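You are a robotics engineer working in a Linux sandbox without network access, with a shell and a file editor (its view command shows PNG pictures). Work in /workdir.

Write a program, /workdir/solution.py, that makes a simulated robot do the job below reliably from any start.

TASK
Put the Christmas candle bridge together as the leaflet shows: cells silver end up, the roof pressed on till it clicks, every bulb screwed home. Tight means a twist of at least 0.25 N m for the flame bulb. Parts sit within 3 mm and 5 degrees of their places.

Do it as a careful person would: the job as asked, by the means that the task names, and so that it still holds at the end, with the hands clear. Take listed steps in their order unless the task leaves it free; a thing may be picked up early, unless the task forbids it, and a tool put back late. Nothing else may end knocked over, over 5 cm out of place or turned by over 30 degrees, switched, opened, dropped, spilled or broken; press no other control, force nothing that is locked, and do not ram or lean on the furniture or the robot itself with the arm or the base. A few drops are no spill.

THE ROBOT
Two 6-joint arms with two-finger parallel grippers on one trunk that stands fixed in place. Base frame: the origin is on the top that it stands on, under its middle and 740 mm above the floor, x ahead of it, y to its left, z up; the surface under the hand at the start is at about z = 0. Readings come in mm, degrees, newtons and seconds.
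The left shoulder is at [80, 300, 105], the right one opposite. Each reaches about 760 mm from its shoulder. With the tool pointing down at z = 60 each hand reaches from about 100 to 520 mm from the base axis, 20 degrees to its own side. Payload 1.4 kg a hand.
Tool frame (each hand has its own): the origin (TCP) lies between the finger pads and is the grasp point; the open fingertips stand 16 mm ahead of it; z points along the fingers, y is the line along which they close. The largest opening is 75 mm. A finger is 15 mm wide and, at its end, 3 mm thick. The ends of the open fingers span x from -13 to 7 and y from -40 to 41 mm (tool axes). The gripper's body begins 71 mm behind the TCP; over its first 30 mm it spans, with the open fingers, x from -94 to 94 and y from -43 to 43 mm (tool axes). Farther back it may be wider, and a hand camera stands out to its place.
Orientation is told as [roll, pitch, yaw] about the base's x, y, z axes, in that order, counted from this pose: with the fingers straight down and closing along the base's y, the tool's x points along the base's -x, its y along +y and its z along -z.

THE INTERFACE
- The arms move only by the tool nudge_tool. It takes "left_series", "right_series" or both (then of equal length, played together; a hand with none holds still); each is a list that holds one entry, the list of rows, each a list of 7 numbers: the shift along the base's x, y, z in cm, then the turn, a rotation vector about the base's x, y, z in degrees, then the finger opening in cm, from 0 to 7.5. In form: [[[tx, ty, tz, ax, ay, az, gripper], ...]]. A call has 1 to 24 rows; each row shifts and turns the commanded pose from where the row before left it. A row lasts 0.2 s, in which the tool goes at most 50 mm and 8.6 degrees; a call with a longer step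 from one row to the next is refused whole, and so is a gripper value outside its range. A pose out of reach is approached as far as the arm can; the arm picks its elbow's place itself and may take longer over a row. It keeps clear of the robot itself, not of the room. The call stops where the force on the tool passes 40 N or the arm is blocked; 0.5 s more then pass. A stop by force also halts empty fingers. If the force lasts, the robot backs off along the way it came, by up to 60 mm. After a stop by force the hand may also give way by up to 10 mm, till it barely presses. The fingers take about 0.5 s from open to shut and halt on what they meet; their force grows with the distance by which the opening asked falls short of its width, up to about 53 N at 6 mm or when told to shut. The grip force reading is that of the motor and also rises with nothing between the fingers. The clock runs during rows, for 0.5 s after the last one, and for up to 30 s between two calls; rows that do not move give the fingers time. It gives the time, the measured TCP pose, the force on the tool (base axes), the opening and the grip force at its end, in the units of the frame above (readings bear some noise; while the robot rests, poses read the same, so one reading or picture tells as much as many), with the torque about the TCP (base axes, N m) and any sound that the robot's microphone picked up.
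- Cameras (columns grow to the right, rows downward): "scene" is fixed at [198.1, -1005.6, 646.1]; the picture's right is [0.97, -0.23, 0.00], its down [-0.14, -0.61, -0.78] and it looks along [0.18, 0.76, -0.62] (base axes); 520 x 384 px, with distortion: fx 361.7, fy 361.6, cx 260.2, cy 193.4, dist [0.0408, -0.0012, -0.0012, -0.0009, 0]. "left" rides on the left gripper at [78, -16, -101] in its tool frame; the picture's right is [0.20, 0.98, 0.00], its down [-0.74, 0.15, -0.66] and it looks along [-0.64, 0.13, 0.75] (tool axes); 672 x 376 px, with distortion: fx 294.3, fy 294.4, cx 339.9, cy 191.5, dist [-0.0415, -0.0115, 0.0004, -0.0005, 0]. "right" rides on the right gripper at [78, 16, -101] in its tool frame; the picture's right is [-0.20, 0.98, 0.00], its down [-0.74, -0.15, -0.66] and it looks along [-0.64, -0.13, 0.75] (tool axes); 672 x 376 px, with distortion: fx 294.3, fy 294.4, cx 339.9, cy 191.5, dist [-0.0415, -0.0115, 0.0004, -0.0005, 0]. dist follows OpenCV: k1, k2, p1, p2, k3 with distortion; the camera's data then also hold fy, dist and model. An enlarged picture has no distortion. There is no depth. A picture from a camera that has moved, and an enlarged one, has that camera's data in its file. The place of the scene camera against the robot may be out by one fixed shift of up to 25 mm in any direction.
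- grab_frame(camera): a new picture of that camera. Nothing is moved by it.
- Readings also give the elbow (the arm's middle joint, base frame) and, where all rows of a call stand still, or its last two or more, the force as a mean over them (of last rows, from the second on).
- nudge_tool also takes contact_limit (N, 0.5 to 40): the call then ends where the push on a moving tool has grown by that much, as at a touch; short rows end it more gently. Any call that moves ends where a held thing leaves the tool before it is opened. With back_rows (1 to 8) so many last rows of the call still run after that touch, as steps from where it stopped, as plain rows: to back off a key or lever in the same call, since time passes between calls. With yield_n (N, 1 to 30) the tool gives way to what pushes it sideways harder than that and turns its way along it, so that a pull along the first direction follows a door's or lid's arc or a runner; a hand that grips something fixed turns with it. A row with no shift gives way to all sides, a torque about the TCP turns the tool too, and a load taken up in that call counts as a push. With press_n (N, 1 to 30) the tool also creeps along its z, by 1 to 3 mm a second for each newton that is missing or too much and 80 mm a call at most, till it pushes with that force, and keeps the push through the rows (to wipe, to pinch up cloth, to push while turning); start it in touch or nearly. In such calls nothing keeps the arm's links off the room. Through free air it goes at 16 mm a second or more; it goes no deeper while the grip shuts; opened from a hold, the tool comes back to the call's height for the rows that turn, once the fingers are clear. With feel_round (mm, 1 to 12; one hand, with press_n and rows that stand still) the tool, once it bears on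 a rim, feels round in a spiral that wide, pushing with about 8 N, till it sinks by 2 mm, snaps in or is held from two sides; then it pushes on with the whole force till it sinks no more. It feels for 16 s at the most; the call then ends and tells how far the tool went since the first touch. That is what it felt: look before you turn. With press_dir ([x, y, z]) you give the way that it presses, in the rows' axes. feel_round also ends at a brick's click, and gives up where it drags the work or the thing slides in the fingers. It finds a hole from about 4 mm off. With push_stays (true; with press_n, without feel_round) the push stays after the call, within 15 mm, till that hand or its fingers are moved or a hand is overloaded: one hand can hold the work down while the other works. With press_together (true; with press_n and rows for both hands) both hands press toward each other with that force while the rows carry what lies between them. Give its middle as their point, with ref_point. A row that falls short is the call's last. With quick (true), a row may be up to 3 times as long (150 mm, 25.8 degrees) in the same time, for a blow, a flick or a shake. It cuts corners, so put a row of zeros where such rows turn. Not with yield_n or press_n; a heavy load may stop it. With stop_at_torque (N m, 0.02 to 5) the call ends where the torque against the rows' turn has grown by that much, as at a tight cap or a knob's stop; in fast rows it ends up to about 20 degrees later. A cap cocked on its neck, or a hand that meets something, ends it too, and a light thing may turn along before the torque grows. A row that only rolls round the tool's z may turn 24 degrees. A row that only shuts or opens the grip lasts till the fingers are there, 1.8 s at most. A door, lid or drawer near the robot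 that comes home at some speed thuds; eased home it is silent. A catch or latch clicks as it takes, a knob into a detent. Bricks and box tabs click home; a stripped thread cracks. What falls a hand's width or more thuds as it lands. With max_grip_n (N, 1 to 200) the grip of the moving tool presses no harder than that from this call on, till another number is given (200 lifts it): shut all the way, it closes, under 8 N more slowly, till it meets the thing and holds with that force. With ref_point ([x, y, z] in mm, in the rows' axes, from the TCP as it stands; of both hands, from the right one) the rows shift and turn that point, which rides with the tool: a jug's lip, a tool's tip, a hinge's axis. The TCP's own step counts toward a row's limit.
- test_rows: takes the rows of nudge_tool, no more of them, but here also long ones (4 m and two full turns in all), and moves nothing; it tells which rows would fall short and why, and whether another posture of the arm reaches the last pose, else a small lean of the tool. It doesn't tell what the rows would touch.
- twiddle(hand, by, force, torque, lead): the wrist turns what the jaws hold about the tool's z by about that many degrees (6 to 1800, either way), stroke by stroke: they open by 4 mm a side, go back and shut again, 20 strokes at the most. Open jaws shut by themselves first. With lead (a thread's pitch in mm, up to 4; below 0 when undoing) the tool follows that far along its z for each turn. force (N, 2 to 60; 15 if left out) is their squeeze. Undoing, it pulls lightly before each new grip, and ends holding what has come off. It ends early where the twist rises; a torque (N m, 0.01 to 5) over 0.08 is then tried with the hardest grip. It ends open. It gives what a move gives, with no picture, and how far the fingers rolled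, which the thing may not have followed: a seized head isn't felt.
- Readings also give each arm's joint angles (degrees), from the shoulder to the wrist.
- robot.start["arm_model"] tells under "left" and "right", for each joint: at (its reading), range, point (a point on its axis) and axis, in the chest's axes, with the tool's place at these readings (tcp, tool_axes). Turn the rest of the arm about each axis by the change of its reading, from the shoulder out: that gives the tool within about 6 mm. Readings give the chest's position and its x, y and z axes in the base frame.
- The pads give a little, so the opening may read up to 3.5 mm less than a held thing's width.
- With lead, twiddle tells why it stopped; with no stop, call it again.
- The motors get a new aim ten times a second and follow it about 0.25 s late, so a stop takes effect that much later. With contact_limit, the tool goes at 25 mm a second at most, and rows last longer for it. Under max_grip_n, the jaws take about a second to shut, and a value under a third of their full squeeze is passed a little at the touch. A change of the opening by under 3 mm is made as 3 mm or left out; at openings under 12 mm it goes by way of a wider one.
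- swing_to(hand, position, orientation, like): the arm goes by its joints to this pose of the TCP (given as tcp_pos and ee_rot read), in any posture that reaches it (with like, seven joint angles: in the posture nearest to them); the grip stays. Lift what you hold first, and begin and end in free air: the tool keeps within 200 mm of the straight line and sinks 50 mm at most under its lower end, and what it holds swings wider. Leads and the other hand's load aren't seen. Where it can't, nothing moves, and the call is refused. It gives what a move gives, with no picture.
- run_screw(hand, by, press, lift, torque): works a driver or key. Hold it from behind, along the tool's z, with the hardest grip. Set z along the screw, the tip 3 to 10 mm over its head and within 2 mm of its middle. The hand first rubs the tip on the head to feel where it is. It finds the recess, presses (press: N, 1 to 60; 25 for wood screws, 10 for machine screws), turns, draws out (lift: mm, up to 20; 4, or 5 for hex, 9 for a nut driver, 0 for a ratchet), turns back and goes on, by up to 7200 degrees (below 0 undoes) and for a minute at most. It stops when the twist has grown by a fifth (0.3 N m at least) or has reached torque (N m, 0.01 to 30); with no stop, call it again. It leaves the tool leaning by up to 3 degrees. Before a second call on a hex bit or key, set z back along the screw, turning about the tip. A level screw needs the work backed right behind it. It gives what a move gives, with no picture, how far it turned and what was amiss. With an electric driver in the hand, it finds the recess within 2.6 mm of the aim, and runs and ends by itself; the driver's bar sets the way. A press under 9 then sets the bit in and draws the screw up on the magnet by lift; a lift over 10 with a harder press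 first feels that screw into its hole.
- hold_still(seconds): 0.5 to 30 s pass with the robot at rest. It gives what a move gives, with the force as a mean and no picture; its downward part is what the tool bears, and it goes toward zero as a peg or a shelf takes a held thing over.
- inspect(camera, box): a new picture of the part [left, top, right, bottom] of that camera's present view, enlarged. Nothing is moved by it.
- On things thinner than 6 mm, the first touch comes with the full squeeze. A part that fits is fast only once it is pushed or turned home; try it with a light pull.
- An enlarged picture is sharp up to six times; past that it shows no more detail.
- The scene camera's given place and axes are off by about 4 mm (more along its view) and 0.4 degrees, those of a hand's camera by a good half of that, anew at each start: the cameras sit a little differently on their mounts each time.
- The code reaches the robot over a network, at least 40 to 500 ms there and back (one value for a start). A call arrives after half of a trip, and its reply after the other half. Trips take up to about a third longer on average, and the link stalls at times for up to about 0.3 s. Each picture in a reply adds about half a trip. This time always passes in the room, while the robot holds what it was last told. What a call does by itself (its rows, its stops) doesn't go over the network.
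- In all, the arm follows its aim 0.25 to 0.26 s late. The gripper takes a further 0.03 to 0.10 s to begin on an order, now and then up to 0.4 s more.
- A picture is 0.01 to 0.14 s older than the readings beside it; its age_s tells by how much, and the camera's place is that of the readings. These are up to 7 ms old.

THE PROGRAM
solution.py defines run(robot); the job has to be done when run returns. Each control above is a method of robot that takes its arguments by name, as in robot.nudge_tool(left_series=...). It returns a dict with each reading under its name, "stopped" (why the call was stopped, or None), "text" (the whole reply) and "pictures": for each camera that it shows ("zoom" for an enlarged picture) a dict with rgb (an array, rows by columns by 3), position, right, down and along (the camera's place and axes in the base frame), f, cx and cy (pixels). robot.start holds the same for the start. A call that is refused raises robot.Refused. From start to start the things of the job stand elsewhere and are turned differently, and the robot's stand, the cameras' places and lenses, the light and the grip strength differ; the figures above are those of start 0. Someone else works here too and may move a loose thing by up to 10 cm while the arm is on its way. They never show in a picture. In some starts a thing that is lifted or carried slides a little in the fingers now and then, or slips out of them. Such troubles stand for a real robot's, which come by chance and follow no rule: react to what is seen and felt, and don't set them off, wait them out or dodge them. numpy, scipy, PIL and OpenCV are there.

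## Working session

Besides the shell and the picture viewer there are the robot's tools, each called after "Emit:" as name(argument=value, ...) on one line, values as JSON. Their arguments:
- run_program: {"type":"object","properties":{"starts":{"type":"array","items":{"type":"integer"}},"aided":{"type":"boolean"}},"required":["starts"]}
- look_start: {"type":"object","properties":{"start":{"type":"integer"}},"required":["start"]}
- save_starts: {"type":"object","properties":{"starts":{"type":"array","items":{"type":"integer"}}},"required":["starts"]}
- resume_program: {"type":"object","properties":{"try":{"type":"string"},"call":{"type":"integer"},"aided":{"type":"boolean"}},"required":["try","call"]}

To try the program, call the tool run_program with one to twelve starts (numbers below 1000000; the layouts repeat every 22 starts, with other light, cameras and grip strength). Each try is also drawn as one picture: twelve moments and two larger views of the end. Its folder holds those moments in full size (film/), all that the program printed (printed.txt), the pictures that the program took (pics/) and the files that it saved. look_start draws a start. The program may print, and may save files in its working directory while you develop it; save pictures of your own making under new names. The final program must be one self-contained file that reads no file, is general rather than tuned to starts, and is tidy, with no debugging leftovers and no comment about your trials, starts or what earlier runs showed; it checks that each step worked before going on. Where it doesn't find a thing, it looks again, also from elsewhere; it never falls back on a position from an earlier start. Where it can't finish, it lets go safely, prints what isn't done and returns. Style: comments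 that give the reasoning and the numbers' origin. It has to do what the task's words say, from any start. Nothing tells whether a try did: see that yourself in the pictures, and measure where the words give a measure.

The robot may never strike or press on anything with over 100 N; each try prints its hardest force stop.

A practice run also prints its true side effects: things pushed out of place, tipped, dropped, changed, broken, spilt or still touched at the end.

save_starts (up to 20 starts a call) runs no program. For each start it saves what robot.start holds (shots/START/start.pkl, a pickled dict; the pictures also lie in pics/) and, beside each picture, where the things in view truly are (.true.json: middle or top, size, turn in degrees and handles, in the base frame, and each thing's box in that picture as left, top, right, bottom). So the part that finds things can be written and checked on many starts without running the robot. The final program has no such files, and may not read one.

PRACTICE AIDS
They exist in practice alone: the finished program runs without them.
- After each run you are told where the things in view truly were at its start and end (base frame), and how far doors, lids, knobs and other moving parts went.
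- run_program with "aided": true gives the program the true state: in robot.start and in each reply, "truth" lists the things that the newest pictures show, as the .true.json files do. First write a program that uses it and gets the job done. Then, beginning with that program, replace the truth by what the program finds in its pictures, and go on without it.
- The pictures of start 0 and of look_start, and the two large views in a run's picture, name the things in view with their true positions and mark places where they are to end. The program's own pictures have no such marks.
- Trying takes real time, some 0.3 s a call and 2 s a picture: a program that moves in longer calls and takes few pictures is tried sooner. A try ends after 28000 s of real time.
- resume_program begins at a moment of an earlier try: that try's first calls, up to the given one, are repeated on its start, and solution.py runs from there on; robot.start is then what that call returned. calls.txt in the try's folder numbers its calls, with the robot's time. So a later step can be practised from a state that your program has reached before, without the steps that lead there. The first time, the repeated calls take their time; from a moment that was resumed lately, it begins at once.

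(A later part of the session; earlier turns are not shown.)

```bash
cd /workdir; cat src/h_crew.py; cat tmp/main.py tmp/dv.sh b.sh
```

```text
# ---------------------------------------------------------------- moving about and looking round

def clarity(rays):
    """How well a thing shows at the end of each ray, up to 1: near, and at a slant, since from above a cell is just a dot."""
    distance = np.linalg.norm(rays, axis=-1)
    slant = np.linalg.norm(rays[..., :2], axis=-1) / distance
    return (distance < 680) * np.minimum((380 / distance) ** 2, 1) * np.clip(slant / 0.55, 0.4, 1)


class Crew(Scene):
    """Both arms at the table: one works while the other keeps out of the way."""
    CRUISE = 75.0  # between two jobs a hand stays above this height: a sleeve on a peg reaches to 74 mm

    def __init__(self, robot):
        super().__init__(robot)
        self.rng, self.album, self.parked = np.random.default_rng(0), [], set()
        self.grid = self.wants = None
        self.perches = {hand: self.lookouts(hand) for hand in self.hands}

    def room(self, hand, without=(), floor=0.0, now=False):
        """The obstacles for one arm, with the other arm where it is parked, or where it is `now`."""
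        fixed = [rod(58, (-12, 0, 0), (-12, 0, 115)), rod(30, (22, 0, 60), (-175, 0, 600))]  # the mast between the arms
        for arm in self.hands:
            foot = (arm.base[:3, 3] + arm.foot) * (0.5, 0.5, 0)
            fixed += [rod(50, foot, foot + 140 * EZ), slab(foot - (37, 101, 0), foot + (37, 101, 22))]
            if arm is not hand and (now or arm.parking is not None):
                fixed += arm.prisms(arm.q if now else arm.parking)
        behind = [slab((TABLE[1, 0], -1500, 0), (900, 1500, 1500))]
        if self.leaflet is None:
            behind.append(slab((120, -690, 0), (900, 250, 300)))  # wherever behind the bridge it may stand
        fixed += [(self.site @ T, half, r) for T, half, r in behind]
        for thing in self.things + [self.leaflet] * bool(self.leaflet):
            if thing not in without and not thing.holder:
                fixed += [(self.where(thing) @ T, half, r) for T, half, r in thing.kind.prisms]
        return Room(hand, fixed, floor)

    def go(self, hand, q, floor=CRUISE, still=3, speed=45.0):
        """Bring an arm to the posture q by a free way."""
        if hand.leeway(q) < 0:
            raise Trouble("out of reach")
        balls = hand.balls(None if hand.load else max(hand.opening, hand.reading("finger_gap")))
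        way = find_route(self.room(hand, floor=floor, now=True), hand.q, q, balls, self.rng)
        if way is None and floor > 0:
            way = find_route(self.room(hand, now=True), hand.q, q, balls, self.rng)
        if way is None:
            raise Trouble("no free way")
        self.parked.discard(hand)
        stop = hand.follow(np.array(way[1:]), speed, still)
        if stop:
            raise Trouble(f"the {hand.hand} arm was stopped on its way: {stop}")

    def find_parking(self, hand):
        """A raised posture that is turned outward as far as there is room, with the elbow over the arm's own foot."""
        Q = np.radians([(turn, back, 80 - back, 80, 90, 0) for back in (0, -15, -30) for turn in (-75, -95, -55, -115, -35, -135)])
        hand.parking = Q[np.argmax(np.minimum(self.room(hand).clearance(Q, hand.balls(75)), 22))]

    def park(self, hand):
        if hand not in self.parked:
            self.go(hand, hand.parking, still=0)
            self.parked.add(hand)

    def use(self, hand):
        for other in self.hands:
            if other is not hand:
                self.park(other)

    def look(self, hand):
        """Take a picture and learn from it. Returns the things seen."""
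        data = self.robot.grab_frame(camera=hand.hand)["pictures"][hand.hand]
        pic = self.picture(hand, data)
        seen = self.study(hand, pic)
        if self.leaflet is None:
            self.album.append((hand, [h.q for h in self.hands], hand.reading("finger_gap"), data))
        else:
            self.tick_off(pic)
        return seen

    def look_from(self, hand, q, floor):
        """Look from the posture q; where the arm does not get there, what it sees instead will do."""
        self.use(hand)
        with contextlib.suppress(Trouble):
            self.go(hand, q, floor)
        self.look(hand)

    def look_at(self, hand, X):
        q = self.best_view(hand, X[None], np.ones(1), 130)[0]
        if q is not None:
            self.look_from(hand, q, 110)

    def enlarged(self, hand, X, size):
        """A picture of what lies within `size` mm of the points X."""
        whole = hand.lens()
        uv = whole.project(np.atleast_2d(X))
        half = np.ptp(uv, axis=0) / 2 + size * whole.scale(np.atleast_2d(X)[0])
        half = np.clip(max(half[0] / whole.w, half[1] / whole.h), 0.09, 0.41) * np.array([whole.w, whole.h])
        middle = np.clip((uv.min(0) + uv.max(0)) / 2, half + 1, (whole.w, whole.h) - half - 1)
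        box = [int(a) for a in (*(middle - half), *(middle + half))]
        return self.picture(hand, self.robot.inspect(camera=hand.hand, box=box)["pictures"]["zoom"])

    def measure_fingers(self, hand):
        """Find the fingertips in the first pictures: the camera sits some 2 mm differently on its mount each time."""
        views = []
        for *_, data in [entry for entry in self.album if entry[0] is hand]:
            pic = Picture(data, self.gains[hand.hand])
            pic.T = pose()
            pic.covered[int(pic.c[1] + 0.34 * pic.f):] = 1  # farther back the fingers' shape is only roughly modelled
            views.append((pic, []))
        fit = fit_edges(views, fingers(hand.reading("finger_gap")), hand.tcp, spread(2, 0.15), (12, 8, 5, 3, 2))
        if fit.share > 0.5:
            hand.tcp = fit.T

    def table_points(self):
        """Points spread over the part of the table that an arm can reach."""
        grid = np.stack(np.meshgrid(*(np.arange(lo + 15, hi, 30.0) for lo, hi in TABLE.T), [10.0]), -1).reshape(-1, 3)
        X = apply(self.site, grid)
        keep = np.min([np.linalg.norm(X - hand.foot, axis=1) for hand in self.hands], 0) < 760
        if self.leaflet:
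            keep &= LEAFLET.pieces[0].distance(apply(inv(self.leaflet.T), X)) > 0
        return X[keep]

    def lookouts(self, hand):
        """Postures, but for the first joint, in which the camera looks down from 270 to 480 mm; few of all postures do."""
        Q = np.radians(self.rng.uniform((0, -45, 45, 35, 40, -112), (0, 40, 130, 84, 140, 112), (25000, 6)))
        eye = hand.forward(Q) @ hand.camera
        return Q[(eye[:, 2, 2] < -0.72) & (eye[:, 2, 3] > 270) & (eye[:, 2, 3] < 480)]

    def best_view(self, hand, X, wants, floor, with_bridge=False):
        """The posture that shows most of the wanted points X at little travel: it, its worth, and how well each point shows."""
        Q = self.rng.choice(self.perches[hand], 900)
        Q[:, 0] = np.radians(self.rng.uniform(-115, 85, len(Q)))
        eye, lens = hand.eye(Q), hand.lens()
        keep = (eye @ hand.tcp)[:, 2, 3] > floor + 35

        def showing(eyes, points):
            C = apply(inv(eyes), points)
            return lens.shows(lens.pixels(C), 25) * clarity(points - eyes[:, None, :3, 3])

        if with_bridge:
            keep &= (showing(eye, apply(self.bridge.T, STEPS)) > 0).sum(1) >= 4
        Q, shown = Q[keep][:300], showing(eye[keep][:300], X)
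        worth = shown @ wants / (1 + length(Q - hand.q) / 1500) * (length(Q - hand.q) > 60)
        room, order = self.room(hand, floor=floor), np.argsort(-worth)
        for some in (order[i:i + 30] for i in range(0, len(order), 30)):
            for k in some[room.clearance(Q[some], hand.balls()) > 25]:
                return Q[k], worth[k], shown[k]
        return None, 0.0, None

    def tick_off(self, pic):
        """Lower the wish to look again at the points of the table that this picture shows bare or explained."""
        uv = pic.project(self.grid)
        ok = pic.shows(uv, 10)
        u, v = np.round(uv[ok]).astype(int).T
        odd = pic.grown(pic.grown(~(pic.shades["table"] | self.explained(pic)), -1), 10)
        self.wants[ok] *= 1 - clarity(self.grid[ok] - pic.T[:3, 3]) * np.where(odd[v, u], 0.15, 0.9)

    def all_found(self):
        return all(len(self.loose(kind)) + sum(t.kind is kind for t in self.placed()) >= kind.count for kind in PARTS + HOLDERS)

    def search(self, near=None, least=0, most=40):
        """Look over the table from ever new places, first round the point `near`, until no part is missing."""
        if near is not None:
            self.wants = 0.02 + (np.linalg.norm((self.grid - near)[:, :2], axis=1) < 130)
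        for k in range(most):
            if k >= least and self.all_found():
                break
            # A thing that was seen only once or twice counts for as much as a hand's breadth of unseen table.
            unsure = [apply(t.T, t.kind.centre) for t in self.things if t.sightings < 3]
            X, wants = np.vstack([self.grid, *unsure]), np.r_[self.wants, np.full(len(unsure), 12 * self.wants.max())]
            views = {hand: self.best_view(hand, X, wants, 130) for hand in self.hands}
            hand = max(views, key=lambda h: views[h][1] * (0.5 if h in self.parked else 1))
            q, _, shown = views[hand]
            if q is not None:
                self.look_from(hand, q, 110)
                self.wants *= 1 - 0.3 * shown[:len(self.grid)]

    def rise(self):
        """Lift both hands blindly. They start at the top of what they reach with the fingers down, so they also lean outward."""
        for hand in self.hands:
            T, outward = hand.aim, rot(EZ * hand.sign * hand.q[0])
            hand.send([turned(shifted(T, 12 * k * EZ), outward @ EY * -3.2 * k * DEG, T[:3, 3] + 12 * k * EZ) for k in range(1, 11)], 0)

    def spot_bridge(self):
        """Look from high up until the bridge is found. These postures are drawn back and turned inward, so nothing is near."""
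        for hand in self.hands[::-1]:
            home = hand.q
            for turn in (22, 45, 0):
                hand.follow(np.radians([[max(turn, hand.q[0] / DEG * (turn == 0)), -15, 92, 84, 62, 90]]), still=3)
                data = self.robot.grab_frame(camera=hand.hand)["pictures"][hand.hand]
                self.gains[hand.hand] = balance(data)
                pic = self.picture(hand, data)
                T, score = find_bridge(pic)
                if score > 0.33:
                    self.bridge = self.add(BRIDGE, T)
                    if self.track(hand, pic, self.bridge, T):
                        self.site = self.bridge.T
                        return
                    self.forget(self.bridge)
            hand.follow(home[None], still=0)
        raise Trouble("the bridge is nowhere to be seen")

    def survey(self):
        """Calibrate both arms on the bridge, then find everything else."""
        self.rise()
        self.spot_bridge()
        for hand in self.hands:
            self.find_parking(hand)
        X = self.table_points()
        # The leaflet stands behind the bridge; its front edge has to be seen before anything goes lower.
        wants = 1.0 + 3 * (np.abs(apply(inv(self.site), X)[:, 0] - 100) < 70)
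        for hand in self.hands[::-1]:
            self.use(hand)
            for k in range(7):
                q, _, shown = self.best_view(hand, X, wants, 215, with_bridge=k < 5)
                if q is not None:
                    self.look_from(hand, q, 190)
                    wants *= 1 - 0.6 * shown
                if k == 1:
                    self.measure_fingers(hand)
                    hand.set_opening(0, rows=1)  # shut fingers hide less
            self.site = self.bridge.T
        self.review()
        self.search()

    def review(self):
        """Go through the first pictures again, now that it is known where they were taken from."""
        now = {hand: hand.q for hand in self.hands}

        def pictures():
            for hand, postures, opening, data in self.album:
                for arm, q in zip(self.hands, postures):
                    self.belief.arrive(arm, q)
                yield hand, self.picture(hand, data, opening)

        self.find_leaflet(pic for _, pic in pictures())
        self.grid = self.table_points()
        self.wants = np.ones(len(self.grid))
        for hand, pic in pictures():
            self.study(hand, pic)
            self.tick_off(pic)
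        for hand, q in now.items():
            self.belief.arrive(hand, q)

RESUME=None
def run(robot):
    c=begin(robot,Job,RESUME)
    try:
        try:
            if c.grid is None: c.survey()
            for goal in GOALS[len(c.done):]:
                if not c.achieve(goal): break
                c.done.append(goal)
        except (Trouble, robot.Refused) as why: print(why)
        c.leave(); verdict(c); tell(c,'done',len(c.done),'troubles',len(_nt),'calls',len(c.robot.log),'t',max(h.reply['t'] for h in c.hands),'cpu',round(time.process_time()))
    except Exception: traceback.print_exc(); say(c,traceback.format_exc())
    c.robot.save()
#!/bin/bash
# dv.sh RUN from to : dev.txt between call numbers, without noise
awk -v a=${2:-0} -v b=${3:-99999} '{n=substr($1,2,length($1)-2)+0; if(n>=a&&n<=b) print}' /workdir/runs/$1/dev.txt | sed "s/{'stops so far[^}]*}//; s/, /,/g" | grep -v "!! .*gf [0-9.]*  *$" | grep -v checkpoint | cut -c1-${W:-170}
#!/bin/bash
cd /workdir; ./build.sh src/[a-z]_*.py tmp/rec.py tmp/dbg.py tmp/hooks.py "$@"
```

```bash
cd /workdir; cat src/g_scene.py; cat tmp/hooks.py tmp/dbg.py
```

```text
# ---------------------------------------------------------------- keeping track of what is where

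class Scene:
    """The things on the table, kept up to date from the hands' pictures."""
    CELL_SIZE = 6.0  # of the floor map

    def __init__(self, robot):
        self.robot, self.belief = robot, Belief()
        self.hands = [Hand(robot, name, self.belief) for name in HANDS]
        self.gains = {name: balance(data) for name, data in robot.start["pictures"].items()}
        self.things, self.bridge, self.leaflet, self.site = [], None, None, None

    def loose(self, kind):
        """The things of this kind that wait on the table and were seen often enough to be sure of, best seen first."""
        return sorted((t for t in self.things if t.kind is kind and t.sightings >= 3 and t.place is None and not t.holder),
                      key=lambda t: -t.sightings)

    def placed(self):
        return [t for t in self.things if t.place is not None]

    def where(self, thing):
        if thing.holder:
            return thing.holder.tool() @ thing.grip
        return thing.T if thing.place is None else self.bridge.T @ thing.place

    def forget(self, thing):
        if thing in self.things:
            self.things.remove(thing)
        self.belief.remove(thing)

    def picture(self, hand, data, opening=None):
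        pic = Picture(data, self.gains[hand.hand])
        hand.note_picture(pic)
        return hand.lens(pic, opening)

    def others(self, pic, thing):
        """What may hide part of the thing."""
        eye, found = pic.T[:3, 3], []
        ray = apply(self.where(thing), thing.kind.centre) - eye
        there = [(t.kind, self.where(t)) for t in self.things + [self.leaflet] * bool(self.leaflet) if t is not thing]
        for kind, T in there + [(LINK, pose(X)) for hand in self.hands for X in arm_balls(*hand.links(hand.q)[1:])[0]]:
            to = apply(T, kind.centre) - eye
            if norm(to - ray * np.clip(to @ ray / (ray @ ray), 0, 1)) < kind.radius + thing.kind.radius:
                found.append((kind.pieces, T))
        return found

    def fit(self, pic, thing, S, begin=None, pieces=None, widest=16):
        """Fit the thing's edges, searching as far as the covariance S lets its corners stray."""
        T, kind = self.where(thing), thing.kind
        scale = pic.scale(T[:3, 3])
        stray = math.sqrt(np.trace(S[:3, :3]) / 2 + np.trace(S[3:, 3:]) * kind.radius ** 2 / 3) * min(scale, 5.0)
        reach = min(max(2 + 2 * stray, 3) if begin is None else max(0.13 * kind.radius * min(scale, 5.0), 4), widest)
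        reaches = np.geomspace(reach, 2, 2 + int(reach / 4.5)).round().astype(int)
        pieces = pieces or (kind.close if pic.enlarged else kind.pieces)
        return fit_edges([(pic, self.others(pic, thing))], pieces, T, S, reaches, begin)

    def colours(self, pic, thing, T):
        """Of the pixels where its body should show at T: the shares in its own colour and in the table's, and their number."""
        mask = cv2.erode(pic.paint(pic.blank(), thing.kind.body, T), np.ones((3, 3), np.uint8))
        v, u = np.nonzero(mask & (pic.covered == 0))
        step = 1 + len(u) // 150
        v, u = v[::step], u[::step]
        rays, depth = pic.rays(np.c_[u, v]), np.full((2, len(u)), np.inf)
        for pieces, S in [(thing.kind.pieces, T), *self.others(pic, thing)]:
            for s in pieces:
                if isinstance(s, Solid):
                    row = int(S is not T or s not in thing.kind.body)
                    depth[row] = np.minimum(depth[row], s.entry(apply(inv(S), pic.T[:3, 3]), rays @ S[:3, :3]))
        v, u = v[depth[0] < depth[1]], u[depth[0] < depth[1]]
        if len(u) == 0:
            return 0.0, 0.0, 0
        return pic.shades[thing.kind.shade][v, u].mean(), pic.shades["table"][v, u].mean(), len(u) * step

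    def track(self, hand, pic, thing, begin=None):
        """Look for a thing where it should be. True if it is there, False if it is not, None if the picture cannot tell."""
        H, S = self.belief.seen_from(hand, thing)
        fit = self.fit(pic, thing, S, begin)
        own, table, count = self.colours(pic, thing, fit.T)
        step = gap(thing.T, fit.T)
        if fit.hits >= 10 and fit.share > 0.55 and own > 0.35 and step @ np.linalg.solve(S, step) < 40:
            self.belief.absorb(H, S, step, fit.info)
            pic.T = hand.eye()
            thing.sightings, thing.misses = thing.sightings + 1, 0
            self.snap(thing)
            if thing.kind is PEG_STRIP and has_holes(pic, thing.T):
                thing.kind = BULB_STRIP
            return True
        own, table, count = self.colours(pic, thing, thing.T)
        return False if count > 40 and (table > 0.5 or own < 0.2) else None

    def snap(self, thing):
        """Once a thing's height and tilt are plain, and they are those of a rest, it is taken to rest exactly so."""
        doubt = self.belief.doubt(thing)
        if not 0.3 ** 2 < doubt[2, 2] < 1.6 ** 2 or thing.sightings < 3:
            return
        for rest, _ in thing.kind.rests:
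            up = thing.T[:3, :3] @ rest[2, :3]
            centre = apply(thing.T, thing.kind.centre)
            T = turned(thing.T, rotvec(turn_between(up, EZ)), centre)
            drop = T[2, 3] - rest[2, 3]
            if angle(up, EZ) < 5 * DEG and abs(drop) < 2.6:
                self.belief.pin(None, thing, shifted(T, -drop * EZ), spread((300, 300, 0.25), (0.3, 0.3, 60)))

    def add(self, kind, T):
        thing = Thing(kind, T)
        self.belief.add(thing, first_doubt(kind, T))
        self.things.append(thing)
        return thing

    def on_the_table(self, pic, X):
        """Whether a thing could stand at X and be seen there."""
        eye, p, M = pic.T[:3, 3], apply(inv(self.site), X), inv(self.leaflet.T)
        return ((TABLE[0] < p[:2]).all() and (p[:2] < TABLE[1]).all() and norm(X - eye) < 750 and norm(X[:2]) > 60
                and not any((np.abs(X - hand.base[:3, 3])[:2] < (42, 108)).all() for hand in self.hands)
                and not LEAFLET.pieces[0].hides(apply(M, eye), apply(M, X[None]))[0])

    def explained(self, pic, missed=(), colours=None):
        """The pixels on known things, or on their pieces of these colours."""
        mask = pic.blank()
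        for thing in self.things:
            if thing not in missed:
                pic.paint(mask, [s for s in thing.kind.pieces if not colours or s.colour in colours], self.where(thing))
        return pic.grown(mask, 2) > 0

    def discover(self, hand, pic, missed):
        """Find things in the holders' seats, and in the patches of colour that no known thing explains."""
        for thing in [t for t in self.things if t.kind.seats and t not in missed]:
            for kind, at in thing.kind.seats:
                T = thing.T @ pose(at)
                if (not any(norm(self.where(t)[:3, 3] - T[:3, 3]) < 15 for t in self.things if t.kind is kind and t not in missed)
                        and self.colours(pic, Thing(kind, T), T)[0] > 0.3):
                    self.admit(hand, pic, [(kind, T)], missed)
        paper = pic.paint(pic.blank(), LEAFLET.pieces, self.leaflet.T) > 0
        for shade, kinds, alike in (("wood", HOLDERS, ("wood", "yellow")), ("dark", [ROOF], None), ("green", [CELL], ("green",)),
                                    ("white", [SLEEVE], ("white", "silver", "slate", None)),
                                    ("gold", [DISH, BULB], ("yellow",)), ("warm", [DISH, BULB], ("wood", "yellow"))):
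            patches = pic.shades[shade] & ~self.explained(pic, missed, alike) & (pic.covered == 0)
            votes = np.where(patches, 1, np.where(self.explained(pic, missed) | (pic.covered > 0), -0.2, -1)).astype(np.float32)
            _, _, stats, centres = cv2.connectedComponentsWithStats(patches.astype(np.uint8) if shade == "green" else pic.grown(pic.grown(patches & ~paper, -1), 1))
            for (_, _, w, h, area), uv in zip(stats[1:], centres[1:]):
                X = pic.on_level(uv, 15)
                fitting = [k for k in kinds if 0.2 < area / pic.scale(X) ** 2 / k.face < (6 if k in PARTS else 2.2)]
                if fitting and self.on_the_table(pic, X):
                    matches = [(score, k, T) for k in fitting for T, score in match_outline(pic, k, votes, uv, max(w, h) / 2)]
                    self.admit(hand, pic, [m[1:] for m in sorted(matches, key=lambda m: -m[0])[:3] if m[0] > 0.45], missed)

    def admit(self, hand, pic, matches, missed):
        """Take the match whose edges bear it out best for a new thing; it replaces one that was not found there."""
        things, best, best_score = self.things, None, 0
        self.things = [t for t in things if t not in missed]
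        for kind, T in matches:
            if pic.shows(pic.project(apply(T, kind.inside))).mean() > 0.85:
                trial = Thing(kind, T)
                fit = self.fit(pic, trial, first_doubt(kind, T), T)
                own, _, count = self.colours(pic, trial, fit.T)
                pure = own > (0.45 if kind is CELL else 0.62)  # a cell is so slim that its surroundings bleed into it
                score = fit.hits - 0.6 * fit.total
                if fit.hits >= 12 and fit.share > 0.68 and score > best_score and pure and count > 8 and abs(fit.T[2, 3] - T[2, 3]) < 22:
                    best, best_score = (kind, T, fit.T), score
        self.things = things
        if best:
            kind, T, fitted = best
            for old in [t for t in missed if t in things and t.kind.shade == kind.shade]:
                if norm(apply(old.T, old.kind.centre) - apply(fitted, kind.centre)) < 0.8 * max(kind.radius, old.kind.radius):
                    self.forget(old)
            thing = self.add(kind, T)
            if not self.track(hand, pic, thing, fitted):
                self.forget(thing)

    def track_bridge(self, hand, pic):
        if pic.shows(pic.project(apply(self.bridge.T, STEPS))).sum() < 2 and pic.shades["red"].mean() < 0.04:
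            return None
        seen = self.track(hand, pic, self.bridge)
        if not seen and not pic.enlarged:
            T, score = find_bridge(pic)
            if score > 0.5:
                seen = self.track(hand, pic, self.bridge, T)
            if score > 0.5 and not seen:  # it may have been pushed
                sure = self.belief.P.copy()
                self.belief.loosen(self.bridge, first_doubt(BRIDGE, T))
                seen = self.track(hand, pic, self.bridge, T)
                if not seen:
                    self.belief.P = sure
        return seen

    def study(self, hand, pic):
        """Take in a picture. Returns the things that it shows."""
        seen = [self.bridge] if self.track_bridge(hand, pic) else []
        if self.leaflet is None:
            return seen
        missed = []
        for thing in sorted(self.things, key=lambda t: -t.sightings):
            centre = apply(thing.T, thing.kind.centre)
            if thing is self.bridge or thing.holder or thing.place is not None or norm(centre - pic.T[:3, 3]) > 750:
                continue
            if not pic.shows(pic.project(apply(thing.T, thing.kind.inside))).any():
                continue
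            found = self.track(hand, pic, thing)
            (seen if found else missed).append(thing)
            thing.misses += found is False
        if not pic.enlarged:
            before = set(self.things)
            self.discover(hand, pic, missed)
            seen += [t for t in self.things if t not in before]
        for thing in missed:
            if thing.misses > (thing.sightings > 2):
                self.forget(thing)
        # Where two entries have run together, the smaller or less seen one was the other thing, or a part of it.
        for thing in seen:
            X = apply(thing.T, thing.kind.inside)
            for other in self.things:
                seated = thing.T[2, 2] > 0.9 and any(kind is thing.kind for kind, _ in other.kind.seats)
                size = round(other.kind.radius / thing.kind.radius - 1)
                if other is not thing and not seated and (size, other.sightings) >= (0, thing.sightings * (size == 0)):
                    Y = apply(inv(self.where(other)), X)
                    if norm(Y[0]) < 2 * other.kind.radius + 60 and (other.kind.pieces[0].distance(Y) < 0).mean() > 0.33:
                        self.forget(thing)
                        break
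        return [t for t in seen if t in self.things]

    def find_leaflet(self, pics):
        """Lay the pictures on the table's plane; the leaflet's front edge is where the table gives way to paper."""
        xs, ys = (np.arange(lo, hi, self.CELL_SIZE) for lo, hi in TABLE.T)
        X = apply(self.site, np.stack(np.meshgrid(xs, ys, [0.0], indexing="ij"), -1)[:, :, 0])
        table, paper = np.zeros((2, len(xs), len(ys)))
        for pic in pics:
            uv = pic.project(X)
            ok = pic.shows(uv) & (np.linalg.norm(X - pic.T[:3, 3], axis=-1) < 750)
            u, v = np.round(uv[ok]).astype(int).T
            table[ok] += pic.shades["table"][v, u]
            paper[ok] += pic.shades["white"][v, u]
        votes = np.clip(paper, 0, 1) - np.clip(table, 0, 2)
        best, best_score = None, -9e9
        x, y = np.meshgrid(np.arange(-12, 13) * self.CELL_SIZE, np.arange(-44, 45) * self.CELL_SIZE, indexing="ij")
        for yaw in np.arange(-14, 15, 2) * DEG:
            ahead, aside = x * math.cos(yaw) + y * math.sin(yaw), np.abs(y * math.cos(yaw) - x * math.sin(yaw))
            stencil = 1.5 * ((0 < ahead) & (ahead < 30) & (aside < 212)) - 0.5 * ((np.abs(ahead) < 30) & (aside < 250))
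            _, score, _, (j, i) = cv2.minMaxLoc(cv2.filter2D(votes, -1, stencil, borderType=cv2.BORDER_CONSTANT))
            if score > best_score:
                best, best_score = self.site @ on_table(xs[i], ys[j], yaw), score
        self.leaflet = Thing(LEAFLET, best)


def first_doubt(kind, T):
    """How far a match may be off. Parts may stand on something or lean against it; round ones need no roll."""
    if kind not in PARTS:
        return spread((60, 60, 0.05), (0.02, 0.02, 10))
    tilt = 3 if T[2, 2] > 0.9 else 14
    return spread((40, 40, 7 if kind is SLEEVE else 4), 0) + spread(0, (tilt, tilt, 10 if kind is ROOF else 0.01), T[:3, :3])


def has_holes(pic, T):
    """The two strips have nearly one outline, but the bulbs' one has holes, a third as bright as the wood between them."""
    holes, wood = (pic.project(apply(T, [(0, y, 17.8) for y in row])) for row in (ROW, (ROW[1:] + ROW[:-1]) / 2))
    holes, wood = (pic.rgb[(*np.round(uv[pic.shows(uv)]).astype(int).T[::-1], 0)] for uv in (holes, wood))
    return len(holes) > 2 and len(wood) > 1 and np.median(holes) < 0.47 * np.median(wood)


def find_bridge(pic):
    """The bridge's pose from one picture alone, and its score."""
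    red = pic.shades["red"]
    # Bare table speaks against the bridge; anything else may be an arm in front of it.
    votes = np.where(red, 1, np.where(pic.shades["table"], -1, -0.3)).astype(np.float32) * (pic.covered == 0)
    _, _, stats, centres = cv2.connectedComponentsWithStats(pic.grown(red, 1))
    found = [(None, 0.0)]
    for k in 1 + np.argsort(-stats[1:, cv2.CC_STAT_AREA])[:2]:
        X = pic.on_level(centres[k], 30)
        if norm(X[:2]) < 900 and stats[k, cv2.CC_STAT_AREA] > 0.12 * BRIDGE.face * pic.scale(X) ** 2:
            found += match_outline(pic, BRIDGE, votes, centres[k], 60 * pic.scale(X))
    return max(found, key=lambda f: f[1])

# ---- development only: logging by wrapping; everything goes to dev.txt, important lines to the print
_log=open('dev.txt','w')
def say(c,*a): print(f'[{len(c.robot.log)+c.robot.first}]',*a,file=_log,flush=True)
_print=print
def tell(c,*a): say(c,*a); _print(*a)
def print(*a,**k): _print(*a,**k) if k else _print('PRINT',*a,file=_log,flush=True)
def checkpoint(c):
    n=len(c.robot.log)+c.robot.first; dump_state(c,f'state{n}.pkl'); say(c,'checkpoint',n,'t',max(h.reply['t'] for h in c.hands),'cpu',round(time.process_time()))
def wrap_(cls,name,after=None,before=None):
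    f=getattr(cls,name)
    def g(self,*a,**k):
        if before: before(self,*a,**k)
        r=f(self,*a,**k)
        if after: after(self,r,*a,**k)
        return r
    setattr(cls,name,g)
_C=[]
def extras(r): return {k:v for k,v in r.items() if not k.startswith(('left_','right_','chest','text','pictures','truth','stopped','arm_model','stops so far')) and k!='t' and 'joints allow' not in k}
def status(h): return f"F{f2(h.reading('ft_force'),1)} M{f2(h.reading('ft_torque'))} gap {h.reading('finger_gap')} gf {h.reading('finger_force')} {h.reply['stopped'] or ''} {extras(h.reply) or ''}"
def off_(c,hand,goal):
    M=c.offset(hand,goal); return f"{f2(M[:3,3]-goal.depth*EZ,1)} tilt {f2(np.degrees(M[:2,2]),1)}"
def lean_of(G): return round(math.degrees(math.atan2(-G[2,0],-G[2,2])))
def g6(a,b): return f2(gap(a,b)*[1,1,1,57.3,57.3,57.3],1)
def _enl(c,pic,*a,**k): c.pic=pic
wrap_(Crew,'enlarged',_enl)
def _fit(c,fit,pic,thing,*a,**k): c.__dict__.setdefault('fits',{})[thing.kind.name]=f'{fit.hits}/{fit.total}'
wrap_(Scene,'fit',_fit)
def _sight(c,r,hand,goal):
    say(c,'  sight',off_(c,hand,goal),c.fits[hand.load.kind.name],c.fits['bridge'],'' if r else 'NOT FOUND'); snapshot(c,c.pic,[hand.load,c.bridge],'sight')
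wrap_(Fitter,'sight',_sight)
def _w0(c,hand,pic): c.g1=hand.load.grip
def _w(c,r,hand,pic):
    d=gap(c.g1,hand.load.grip)
    if norm(d[:3])>2.5 or norm(d[3:])>4*DEG: say(c,'  SLID',g6(c.g1,hand.load.grip))
wrap_(Handler,'watch',_w,_w0)
def _goal(c,hand,goal): c.goal=goal; say(c,'thread',goal.name,'lean',lean_of(inv(hand.load.grip)))
wrap_(Fitter,'thread',None,_goal)
def _press(h,r,force,*k):
    c=_C[0]; say(c,'  press',force,k or '',round(r,1),off_(c,h,c.goal) if h.load and getattr(c,'goal',None) else '',status(h))
wrap_(Hand,'press',_press)
def _take0(c,hand,t,hold,P,G): c.goal=None; say(c,'take',t.kind.name,hand.hand,f2(t.T[:3,3],0),'tilt',round(angle(t.T[:3,2],EZ)/DEG),'lean',lean_of(inv(P)@G),'w',hold.width); c.g0=inv(G)@P
def _take(c,r,hand,t,*a): say(c,'  taken',g6(c.g0,t.grip),c.fits[t.kind.name],status(hand)); snapshot(c,c.pic,[t],'held')
wrap_(Handler,'take',_take,_take0)
wrap_(Handler,'lay',None,lambda c,h,T:(setattr(c,'goal',None),say(c,'lay',f2(T[:3,3],0))))
wrap_(Planner,'choose',lambda c,r,things,goal,**k:say(c,'choose',goal.name,len(things),'cost',round(r[0][0],1),'stations' if r[1] else ''))
wrap_(Planner,'strokes',lambda c,r,*a:say(c,'strokes',r[0].hand,'lean',5*r[1],'stroke',round(r[3]/DEG)))
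wrap_(Hand,'twist',lambda h,r,X,turn:say(_C[0],'  twist',round(turn/DEG),status(h)))
def _peer(c,r,hand,t):
    if not r: say(c,'  peer failed',c.fits.get(t.kind.name)); snapshot(c,c.pic,[t],'peerfail')
wrap_(Handler,'peer',_peer)
def _ex(c,M,hand,goal,hs):
    say(c,'  examine',goal.name,c.fits.get(goal.kind.name),c.fits['bridge'],'NONE' if M is None else f'{f2(M[:3,3],1)} {f2(np.degrees(M[:2,2]),1)}','bridge',f2(gap(c.site,c.bridge.T)[[0,1,5]]*[1,1,57.3],1)); snapshot(c,c.pic,[c.parts[goal],c.bridge],'done')
wrap_(Fitter,'examine',_ex)
def _stop(h,aims):
    if h.reply['stopped'] or extras(h.reply): say(_C[0],'  !!',h.hand,status(h)[:400])
wrap_(Hand,'note',None,_stop)
def _fol(h,r,Q,speed=45,still=2,**k):
    d=gap(h.forward(Q[-1]),h.forward(h.q))
    if still and (norm(d[:3])>4.5 or norm(d[3:])>2*DEG): say(_C[0],'  astray',f2(d*[1,1,1,57,57,57],1),status(h))
wrap_(Hand,'follow',_fol)
def _tj(h,r,dq):
    c=_C[0]
    if h.load and getattr(c,'goal',None) and not dq[2]: say(c,'  swing',off_(c,h,c.goal),status(h))
wrap_(Hand,'turn_joints',_tj)
def census(c): return ' '.join(f'{k.name}:{len(c.loose(k))}' for k in PARTS+HOLDERS)
wrap_(Crew,'search',lambda c,r,*a,**k:say(c,'searched',census(c)),lambda c,*a,**k:say(c,'search',a,k))
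def _att(c,goal): say(c,'==',goal.name); checkpoint(c); c.robot.save()
wrap_(Job,'attempt',None,_att)
_ti=Trouble.__init__
def _tr(s,*a):
    _ti(s,*a)
    if _C: say(_C[0],'TROUBLE',*a,[f.name for f in traceback.extract_stack()[-6:-1] if f.name!='g'])
Trouble.__init__=_tr
_begin=begin
def begin(*a):
    c=_begin(*a); _C[:]=[c]; return c
_dump=dump_state
def dump_state(c,path): c.__dict__.pop('pic',None); _dump(c,path)
def verdict(c):
    R=c.robot; R.truth={}; r=R.grab_frame(camera='scene'); p=Picture(r['pictures']['scene'])
    if not R.truth: return
    for s in STEPS:
        u,v=p.project(apply(c.bridge.T,s+(-20,0,20))); R.inspect(camera='scene',box=[int(u-22),int(v-30),int(u+22),int(v+30)])
    want={'green cell':[43,43],'cottage roof':[67],'drip dish':[46,46,70,70,94],'candle sleeve':[74,74,98,98,122],'flame bulb':[124,124,148,148,172]}; out=[]
    for n,zs in want.items():
        L=[t for (m,x),t in R.truth.items() if m==n and (np.abs(apply(inv(c.bridge.T),x)[:2]-(-34,0))<(70,190)).all()]; U=[]
        for t in L:
            if not any(norm(np.subtract(t['centre'],u['centre']))<8 for u in U): U.append(t)
        U.sort(key=lambda t:t['centre'][2])
        if len(U)!=len(zs) or any(abs(t['centre'][2]-z)>1.5 or (t['tilt']>3 and (n!='candle sleeve' or t['tilt']<177)) for t,z in zip(U,zs)): out.append(f"{n} {[(round(t['centre'][2]),t['tilt']) for t in U]}")
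    tell(c,'VERDICT',out or 'all in place')
_nt=[]
def _tr(s,*a):
    _ti(s,*a); _nt.append(a)
    if _C: say(_C[0],'TROUBLE',*a,[f.name for f in traceback.extract_stack()[-6:-1] if f.name!='g'])
Trouble.__init__=_tr

# ---- development only
def _draw(c,pic,things,k=1.0):
    im=cv2.resize(cv2.cvtColor(pic.rgb.clip(0,255).astype(np.uint8),cv2.COLOR_RGB2BGR),None,fx=k,fy=k)
    for t in things:
        X,uv,n,o=edge_points(pic,t.kind.pieces,c.where(t),c.others(pic,t),8)
        for p in uv: cv2.circle(im,tuple(np.round(((p+.5)*k-.5)*8).astype(int).tolist()),10,(0,255,0) if t is not c.bridge else (255,255,0),-1,cv2.LINE_AA,shift=3)
    return im
def snapshot(c,pic,things,name):
    cv2.imwrite(f'd{len(c.robot.log)+c.robot.first:04d}_{name}.jpg',_draw(c,pic,things))
def f2(v,n=2): return np.round(np.asarray(v,float),n).tolist()
def say(c,*a): print(f'[{len(c.robot.log)+c.robot.first}]',*a)
def status(h): return f"F{f2(h.reading('ft_force'),1)} M{f2(h.reading('ft_torque'))} gap {h.reading('finger_gap')} gf {h.reading('finger_force')} stop {h.reply['stopped']} "+' '.join(f'{k}={v}' for k,v in h.reply.items() if 'sound' in k or 'heard' in k)
def checkpoint(c):
    n=len(c.robot.log)+c.robot.first; dump_state(c,f'state{n}.pkl'); print('checkpoint',n)
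def begin(robot,cls,resume=None):
    R=Recorder(robot); R.first=0
    if resume is None or robot.start['t']==0: c=cls(R)
    else:
        R.first=resume[1]; c=load_state(f'/workdir/runs/{resume[0]}/state{resume[1]}.pkl',R,cls)
    R.state=lambda:{h.hand:h.q for h in c.hands}
    return c
```

```bash
cd /workdir; cat tmp/txt.py; for r in 031_start45 031_start56 031_start61; do echo $r; ./py tmp/txt.py $r | cut -c1-330; done; cat tmp/body8.py; ls tmp/body*
```

```text
import pickle,sys,re
D=pickle.load(open(f'runs/{sys.argv[1]}/log.pkl','rb'))
for i,(n,k,r,_) in enumerate(D['log']):
    if 'out of reach' in r.get('text',''):
        l=[x for x in r['text'].split('\n') if 'out of reach' in x][0]; h=[h for h in ('left','right') if h+'_series' in k][0]
        print(i+1+D['first'],h,len(k[h+'_series'][0]),r[h+'_tcp_pos'],r[h+'_ee_rot'],r[h+'_finger_gap'],l[l.find('out of reach'):][:170])
031_start45
286 right 23 [167.3, -315.5, 63.5] [-0.8, -3.6, -61.6] 53.5 out of reach, approached as far as the arm can: row 20 (row 20: the arm would meet the robot's body; short by 7.0 mm and 3.0 degrees)
308 right 5 [163.7, -312.1, 48.9] [-0.1, -9.5, -47.8] 53.5 out of reach, approached as far as the arm can: row 2 (row 2: the arm would meet the robot's body; short by 11.0 mm and 0.0 degrees)
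031_start56
409 right 4 [84.2, 176.9, 36.4] [-2.6, -26.1, 112.3] 53.3 out of reach, approached as far as the arm can: row 1 (row 1: the arm would meet the robot's body; short by 1.0 mm and 0.0 degrees)
478 right 5 [83.5, 175.3, 35.1] [-3.0, -25.8, 113.0] 53.4 out of reach, approached as far as the arm can: row 3 (row 3: the arm would meet the robot's body; short by 3.0 mm and 0.0 degrees)
912 right 3 [409.9, -244.3, 128.0] [-3.6, -11.5, -6.3] 30.8 out of reach, approached as far as the arm can: row 1 (row 1: the arm can't take that pose from this posture; short by 0.0 mm and 3.0 degrees)
1215 right 3 [411.9, -169.2, 155.9] [-2.8, -32.5, -33.6] 30.8 out of reach, approached as far as the arm can: row 1 (row 1: the arm can't take that pose from this posture; short by 0.0 mm and 3.0 degrees)
031_start61
530 left 5 [144.1, 236.2, 57.2] [-1.9, 15.1, 31.8] 53.4 out of reach, approached as far as the arm can: row 1 (row 1: the arm would meet the robot's body; short by 8.0 mm and 1.0 degrees)
539 left 12 [140.0, 231.5, 59.2] [-3.2, 6.1, 12.9] 53.4 out of reach, approached as far as the arm can: row 9 (row 9: the arm would meet the robot's body; short by 3.0 mm and 0.0 degrees)
907 right 3 [113.2, 204.2, 65.3] [-0.9, -42.1, 151.3] 33.8 out of reach, approached as far as the arm can: row 1 (row 1: the arm would meet the robot's body; short by 2.0 mm and 0.0 degrees)
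917 right 4 [112.2, 205.1, 68.0] [-2.0, -41.5, 151.7] 33.8 out of reach, approached as far as the arm can: row 2 (row 2: the arm would meet the robot's body; short by 1.0 mm and 0.0 degrees)
931 right 4 [112.2, 203.0, 65.8] [-1.4, -41.5, 151.6] 33.8 out of reach, approached as far as the arm can: row 2 (row 2: the arm would meet the robot's body; short by 2.0 mm and 0.0 degrees)
943 right 4 [110.8, 203.8, 67.4] [-1.6, -41.1, 151.7] 33.8 out of reach, approached as far as the arm can: row 2 (row 2: the arm would meet the robot's body; short by 2.0 mm and 0.0 degrees)
953 right 4 [110.2, 202.3, 65.5] [-1.1, -41.0, 151.7] 33.8 out of reach, approached as far as the arm can: row 1 (row 1: the arm would meet the robot's body; short by 1.0 mm and 0.0 degrees)
971 right 4 [111.3, 202.7, 64.2] [-2.1, -41.2, 151.9] 33.8 out of reach, approached as far as the arm can: row 2 (row 2: the arm would meet the robot's body; short by 2.0 mm and 0.0 degrees)
983 right 4 [110.0, 202.0, 65.4] [-2.4, -46.6, 152.6] 33.8 out of reach, approached as far as the arm can: row 1 (row 1: the arm would meet the robot's body; short by 2.0 mm and 0.0 degrees)
993 right 5 [110.8, 202.5, 67.8] [-1.2, -41.2, 151.6] 33.8 out of reach, approached as far as the arm can: row 2 (row 2: the arm would meet the robot's body; short by 2.0 mm and 0.0 degrees)
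1012 right 3 [109.8, 202.4, 64.9] [-1.6, -41.8, 152.2] 33.8 out of reach, approached as far as the arm can: row 1 (row 1: the arm would meet the robot's body; short by 1.0 mm and 0.0 degrees)
1024 right 4 [111.3, 200.5, 63.2] [-1.7, -55.6, 151.5] 33.8 out of reach, approached as far as the arm can: row 1 (row 1: the arm would meet the robot's body; short by 1.0 mm and 0.0 degrees)
1034 right 5 [111.8, 203.3, 61.1] [-1.8, -61.3, 152.5] 33.8 out of reach, approached as far as the arm can: row 2 (row 2: the arm would meet the robot's body; short by 1.0 mm and 0.0 degrees)
1058 right 3 [109.8, 202.6, 65.6] [-0.7, -41.4, 151.0] 33.8 out of reach, approached as far as the arm can: row 1 (row 1: the arm would meet the robot's body; short by 2.0 mm and 0.0 degrees)
from dev import *
g=load(*ALL); globals().update({k:v for k,v in g.items() if k[0]!='_'})
T,OP,bad=pickle.load(open('/tmp/b6.pkl','rb'))
B0,ok0,bad0=pickle.load(open('/tmp/body.pkl','rb'))
B=hand_balls(1,75)
X=apply(T,B[:,:3]); r=B[:,3]+np.clip((-B[:,2]-20)/15,0,5)
X[...,0]-=60; X[...,1]-=300*np.sign(T[:,1,3])[:,None]; X=X.astype(np.float32)
def prism(c,h,rad):
    o=np.abs(X-np.float32([c,0,0]))-np.abs(h).astype(np.float32); side=np.hypot(np.maximum(o[...,0],0),np.maximum(o[...,1],0))-rad; e=o[...,2]
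    return np.hypot(np.maximum(side,0),np.maximum(e,0))+np.minimum(np.maximum(side,e),0)
def both(p): return (prism(0,p[:3],p[3])-r),(prism(0,np.array([0,0,p[4]]),p[5])-r)
def model(p): return np.minimum(*both(p)).min(1)
def cost(p):
    d=model(p); return np.clip(d[bad],0,12).sum()+np.clip(-d[~bad],0,12).sum()
p=np.array([16,89,60,20,140,60],float); c=cost(p); rng=np.random.default_rng(0)
for it in range(900):
    q=p+rng.normal(size=6)*(rng.random(6)<.4)*rng.choice([1,3,6])
    if rng.random()<.3: s=rng.normal()*4; q=p.copy(); q[:2]=np.abs(q[:2])+s; q[3]-=s
    d=cost(q)
    if d<c: p,c=q,d
d=model(p); print(p.round(),round(c),np.percentile(d[bad],[5,25,50,75,95]).round(1))
a,b=both(p); which=(a.min(1)>b.min(1)); ball=np.minimum(a,b).argmin(1)
for w in (0,1):
    for lo,hi in ((5,20),(-15,5),(-40,-15),(-65,-40),(-100,-65),(-200,-100)):
        s=bad&(which==w)&(B[ball,2]>=lo)&(B[ball,2]<hi)
        if s.sum()>3: print(w,lo,hi,s.sum(),np.percentile(d[s],[10,50,90]).round(1))
tmp/body.py
tmp/body2.py
tmp/body3.py
tmp/body4.py
tmp/body5.py
tmp/body6.py
tmp/body7.py
tmp/body8.py
```

```bash
cd /workdir; cat tmp/body5.py tmp/body6.py tmp/body7.py; cat src/a_base.py | sed -n 95,180p
```

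```text
def run(robot):
    c=Crew(robot); c.rise(); L,R=c.hands
    L.follow(np.radians([[-75,0,80,80,90,0]])); R.follow(np.radians([[15,0,80,80,90,0]]))
    out=[]; rng=np.random.default_rng(2)
    fixed=[rod(58, (-12, 0, 0), (-12, 0, 115)), rod(30, (22, 0, 60), (-175, 0, 600))]
    for a in c.hands:
        foot=a.foot*(1,1,0); fixed+=[rod(72, foot, foot + 134 * EZ), slab(foot - (52, 128, 0), foot + (52, 128, 56))]
    room=Room(R,fixed+L.prisms(L.q),-500)
    q0=R.inverse(R.aim)
    while len(out)<800:
        op=rng.choice([20,34,54]); balls=hand_balls(1,op); side=rng.choice([1,1,-1])
        X=np.array([60,300*side,0])+rng.uniform((-30,-140,8),(80,140,60))
        if abs(X[1])>330 and side>0: continue
        T=pose(X,tool_axes(rng.uniform(-3.14,3.14),rng.uniform(-35,50)*DEG))
        q=R.inverse(T,True)
        if not R.leeway(q)>3*DEG: continue
        d=unit(np.r_[rng.normal(size=2),abs(rng.normal())*(rng.random()<.6)]); s=np.arange(110,-1,-2.2)
        B=R.inverse(np.array([shifted(T,d*k) for k in s]),True)
        if not R.leeway(B).min()>2*DEG: continue
        cl=lambda Q,b=balls:np.delete(room.clearances(Q,b),-2,1).min(1)
        k=cl(B)
        if k[0]<10 or k.min()>-10: continue
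        i=np.argmax(k<9); B=B[i:i+19]
        if cl(B,balls[balls[:,2]<-60]).min()<0 and rng.random()<.85: continue
        up=R.inverse(shifted(R.forward(B[0]),70*EZ+30*d),True)
        if not R.leeway(up)>2*DEG: continue
        A=np.vstack([np.linspace(q0,up,5)[1:],(up+B[0])/2])
        if cl(np.vstack([np.linspace(q0,up,12),np.linspace(up,B[0],6)[:-1]])).min()<8: continue
        Q=np.vstack([A,B]); P=[R.aim]+list(R.forward(Q)); rows=[[*(gap(a,b)[:3]/10),*np.degrees(gap(a,b)[3:]),op/10] for a,b in zip(P,P[1:])]
        try: r=robot.test_rows(right_series=[rows])
        except robot.Refused as e: continue
        out.append((Q,r['text'],op))
    pickle.dump(dict(out=out,L=L.q,start={k:v for k,v in robot.start.items()}),open('body.pkl','wb')); _print(out[0][1][:300])
from dev import *
import collections
g=load(*ALL); globals().update({k:v for k,v in g.items() if k[0]!='_'})
D=pickle.load(open('/workdir/runs/030_start0/body.pkl','rb'))
R=Arm(D['start'],'right')
print(collections.Counter(w for Q,t,o in D['out'] for w in re.findall(r'row \d+: ([^;]*);',t)))
S=[]  # boundary samples / ok samples
for Q,t,op in D['out']:
    m=re.search(r'row (\d+): ([^;]*); short by ([\d.]+)',t)
    k=int(m[1])-1 if m else len(Q)
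    if k<6: continue
    if m and 'body' in m[2]: S.append((Q[k],op,1)); S.append((Q[k-1],op,0))
    elif not m: S.append((Q[-1],op,0))
bad=np.array([s[2] for s in S])>0; print(len(S),bad.sum())
T=R.forward(np.array([s[0] for s in S])); OP=np.array([s[1] for s in S])
B=np.array([hand_balls(1,o) for o in OP]); X=np.einsum('nij,nkj->nki',T[:,:3,:3],B[...,:3])+T[:,None,:3,3]; r=B[...,3]+np.clip((-B[...,2]-20)/15,0,5)
X[...,0]-=60; X[...,1]-=300*np.sign(T[:,1,3])[:,None]
def prism(X,half,rad,zc):
    o=np.abs(X-(0,0,zc))-half; side=np.hypot(np.maximum(o[...,0],0),np.maximum(o[...,1],0))-rad; e=o[...,2]
    return np.hypot(np.maximum(side,0),np.maximum(e,0))+np.minimum(np.maximum(side,e),0)
def model(p):
    a=np.linalg.norm(np.maximum(np.abs(X-(p[8],0,0))-np.abs(p[:3]),0),axis=-1)-p[3]
    b=np.linalg.norm(np.maximum(np.abs(X-(p[9],0,0))-np.abs(p[4:7]),0),axis=-1)-p[7]
    return (np.minimum(a,b)-r).min(1)
def cost(p):
    d=model(p); return np.clip(d[bad],0,12).sum()+np.clip(-d[~bad],0,12).sum()
for p in ([0,76,4,52,0,0,80,62,0,0],[36,100,30,18,20,20,100,40,0,0]):
    p=np.array(p,float); c=cost(p); rng=np.random.default_rng(0)
    for it in range(2500):
        q=p+rng.normal(size=10)*(rng.random(10)<.3)*rng.choice([1,3,6]); 
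        if rng.random()<.3: k=rng.choice([0,4]); s=rng.normal()*4; q=p.copy(); q[k:k+3]=np.abs(q[k:k+3])+s; q[k+3]-=s
        d=cost(q)
        if d<c: p,c=q,d
    d=model(p); print(p.round(),c,np.percentile(d[bad],[5,25,50,75,95]).round(1),np.percentile(d[~bad],[5,25,50,75,95]).round(1))
pickle.dump((T,OP,bad),open('/tmp/b6.pkl','wb'))
from dev import *
g=load(*ALL); globals().update({k:v for k,v in g.items() if k[0]!='_'})
T,OP,bad=pickle.load(open('/tmp/b6.pkl','rb'))
def run(B,name):
    X=np.einsum('nij,nkj->nki',T[:,:3,:3],B[...,:3])+T[:,None,:3,3]; r=B[...,3]+np.clip((-B[...,2]-20)/15,0,5)
    X[...,0]-=60; X[...,1]-=300*np.sign(T[:,1,3])[:,None]; X=X.astype(np.float32)
    def box(c,h,rad):
        o=np.abs(X-np.float32([c,0,0]))-np.abs(h).astype(np.float32); return np.linalg.norm(np.maximum(o,0),axis=-1)+np.minimum(o.max(-1),0)-rad
    def model(p): return (np.minimum(box(p[8],p[:3],p[3]),box(p[9],p[4:7],p[7]))-r).min(1)
    def cost(p):
        d=model(p); return np.clip(d[bad],0,12).sum()+np.clip(-d[~bad],0,12).sum()
    p=np.array([36,110,36,12,26,12,114,33,0,12],float); c=cost(p); rng=np.random.default_rng(0)
    for it in range(900):
        q=p+rng.normal(size=10)*(rng.random(10)<.3)*rng.choice([1,3,6]); 
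        if rng.random()<.3: k=rng.choice([0,4]); s=rng.normal()*4; q=p.copy(); q[k:k+3]=np.abs(q[k:k+3])+s; q[k+3]-=s
        d=cost(q)
        if d<c: p,c=q,d
    d=model(p); print(name,p.round(),round(c),np.percentile(d[bad],[5,25,50,75,95]).round(1),[np.median(d[bad&(OP==o)]).round(1) for o in (20,34,54)],flush=True)
for o in (None,0,75): run(np.array([hand_balls(1,a if o is None else o) for a in OP]),o)

def gap(A, B):
    """The step that leads from pose A to pose B."""
    return np.concatenate([B[:3, 3] - A[:3, 3], rotvec(B[:3, :3] @ A[:3, :3].T)])


def on_table(x, y, yaw=0.0):
    return pose((x, y, 0), rot(EZ * yaw))


def yaw_of(T):
    return math.atan2(T[1, 0], T[0, 0])


DOWN = np.diag([-1.0, 1.0, -1.0])


def tool_axes(heading, lean=0.0):
    """Tool axes: the hand's camera looks toward `heading`, and the fingers lean that way from straight down."""
    return rot(np.multiply.outer(heading, EZ)) @ rot(np.multiply.outer(lean, -EY)) @ DOWN


def read_pose(reply, hand):
    roll, pitch, yaw = np.radians(reply[hand + "_ee_rot"])
    return pose(reply[hand + "_tcp_pos"], rot(EZ * yaw) @ rot(EY * pitch) @ rot(EX * roll) @ DOWN)


# ---------------------------------------------------------------- kinematics

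class Chain:
    """One arm's kinematics. The link lengths are those of robot.start["arm_model"] folded back to zero angles.

    Its third joint never moves and is left out. All methods also take stacks."""
    SHOULDER, UPPER, FORE, WRIST, REACH, OFFSET = 20.0, 264.0, (-60.0, 245.0), 74.0, 166.3, 44.0

    def __init__(self, start, hand):
        model = start["arm_model"][hand]
        self.sign = 1.0 if hand == "right" else -1.0
        self.foot = np.array([*model["point"][0][:2], start["chest position"][2]]).round()
        self.limits = np.radians(np.delete(np.array(model["range"], float), 2, axis=0))

    def frames(self, q):
        """The tool's pose, and a point on and the direction of each joint's axis."""
        s, q = self.sign, np.asarray(q)[..., None]
        q1, q2, q3, q4, q5, q6 = (q[..., k, :] for k in range(6))
        out, n = np.cos(q1) * EX + s * np.sin(q1) * EY, np.cos(q1) * EY - s * np.sin(q1) * EX

        def tipped(a):
            return out * np.sin(a) + EZ * np.cos(a), out * np.cos(a) - EZ * np.sin(a)

        shoulder = self.foot + self.SHOULDER * out
        elbow = shoulder + self.UPPER * tipped(q2)[0]
        u, v = tipped(q2 + q3)
        wrist = elbow + self.FORE[1] * u + self.FORE[0] * v
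        u, v = tipped(q2 + q3 + q4)
        centre = wrist + self.WRIST * u
        z = u * np.sin(q5) + s * n * np.cos(q5)
        w = cross(z, v)
        x, y = v * np.cos(q6) + s * w * np.sin(q6), w * np.cos(q6) - s * v * np.sin(q6)
        return (pose(centre + self.REACH * z + self.OFFSET * x, np.stack([x, y, z], -1)),
                np.stack([self.foot + 0 * n, shoulder, elbow, wrist, centre, centre], -2),
                np.stack([s * EZ + 0 * n, n, n, n, s * v, s * z], -2))

    def forward(self, q):
        return self.frames(q)[0]

    def inverse(self, T, strict=False):
        """Joint angles with the elbow up, limits unchecked. Out of reach they are the nearest, or NaN if `strict`."""
        s = self.sign
        x, y, z = (T[..., :3, k] for k in range(3))
        centre = T[..., :3, 3] - self.REACH * z - self.OFFSET * x - self.foot
        q1 = np.arctan2(centre[..., 1], centre[..., 0])
        c, d = np.cos(q1), np.sin(q1)
        z_out, z_across = z[..., 0] * c + z[..., 1] * d, z[..., 1] * c - z[..., 0] * d
        pitch = np.arctan2(z_out, z[..., 2]) % (2 * math.pi)
        q5 = np.arctan2(np.hypot(z_out, z[..., 2]), s * z_across)
        r = np.hypot(centre[..., 0], centre[..., 1]) - self.WRIST * np.sin(pitch) - self.SHOULDER
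        h = centre[..., 2] - self.WRIST * np.cos(pitch)
        fore = math.hypot(*self.FORE)
        bend = (r * r + h * h - self.UPPER ** 2 - fore ** 2) / (2 * self.UPPER * fore)
        bend = np.arccos(np.where(strict & (np.abs(bend) > 1), np.nan, bend.clip(-1, 1)))
        q2 = np.arctan2(r, h) - np.arctan2(fore * np.sin(bend), self.UPPER + fore * np.cos(bend))
        q3 = bend - math.atan2(*self.FORE)
        v = np.stack([c * np.cos(pitch), d * np.cos(pitch), -np.sin(pitch)], -1)
        q6 = s * np.arctan2(-(y * v).sum(-1), (x * v).sum(-1))
        return np.stack([s * q1, q2, q3, wrap(pitch - q2 - q3), q5, q6], -1)
```

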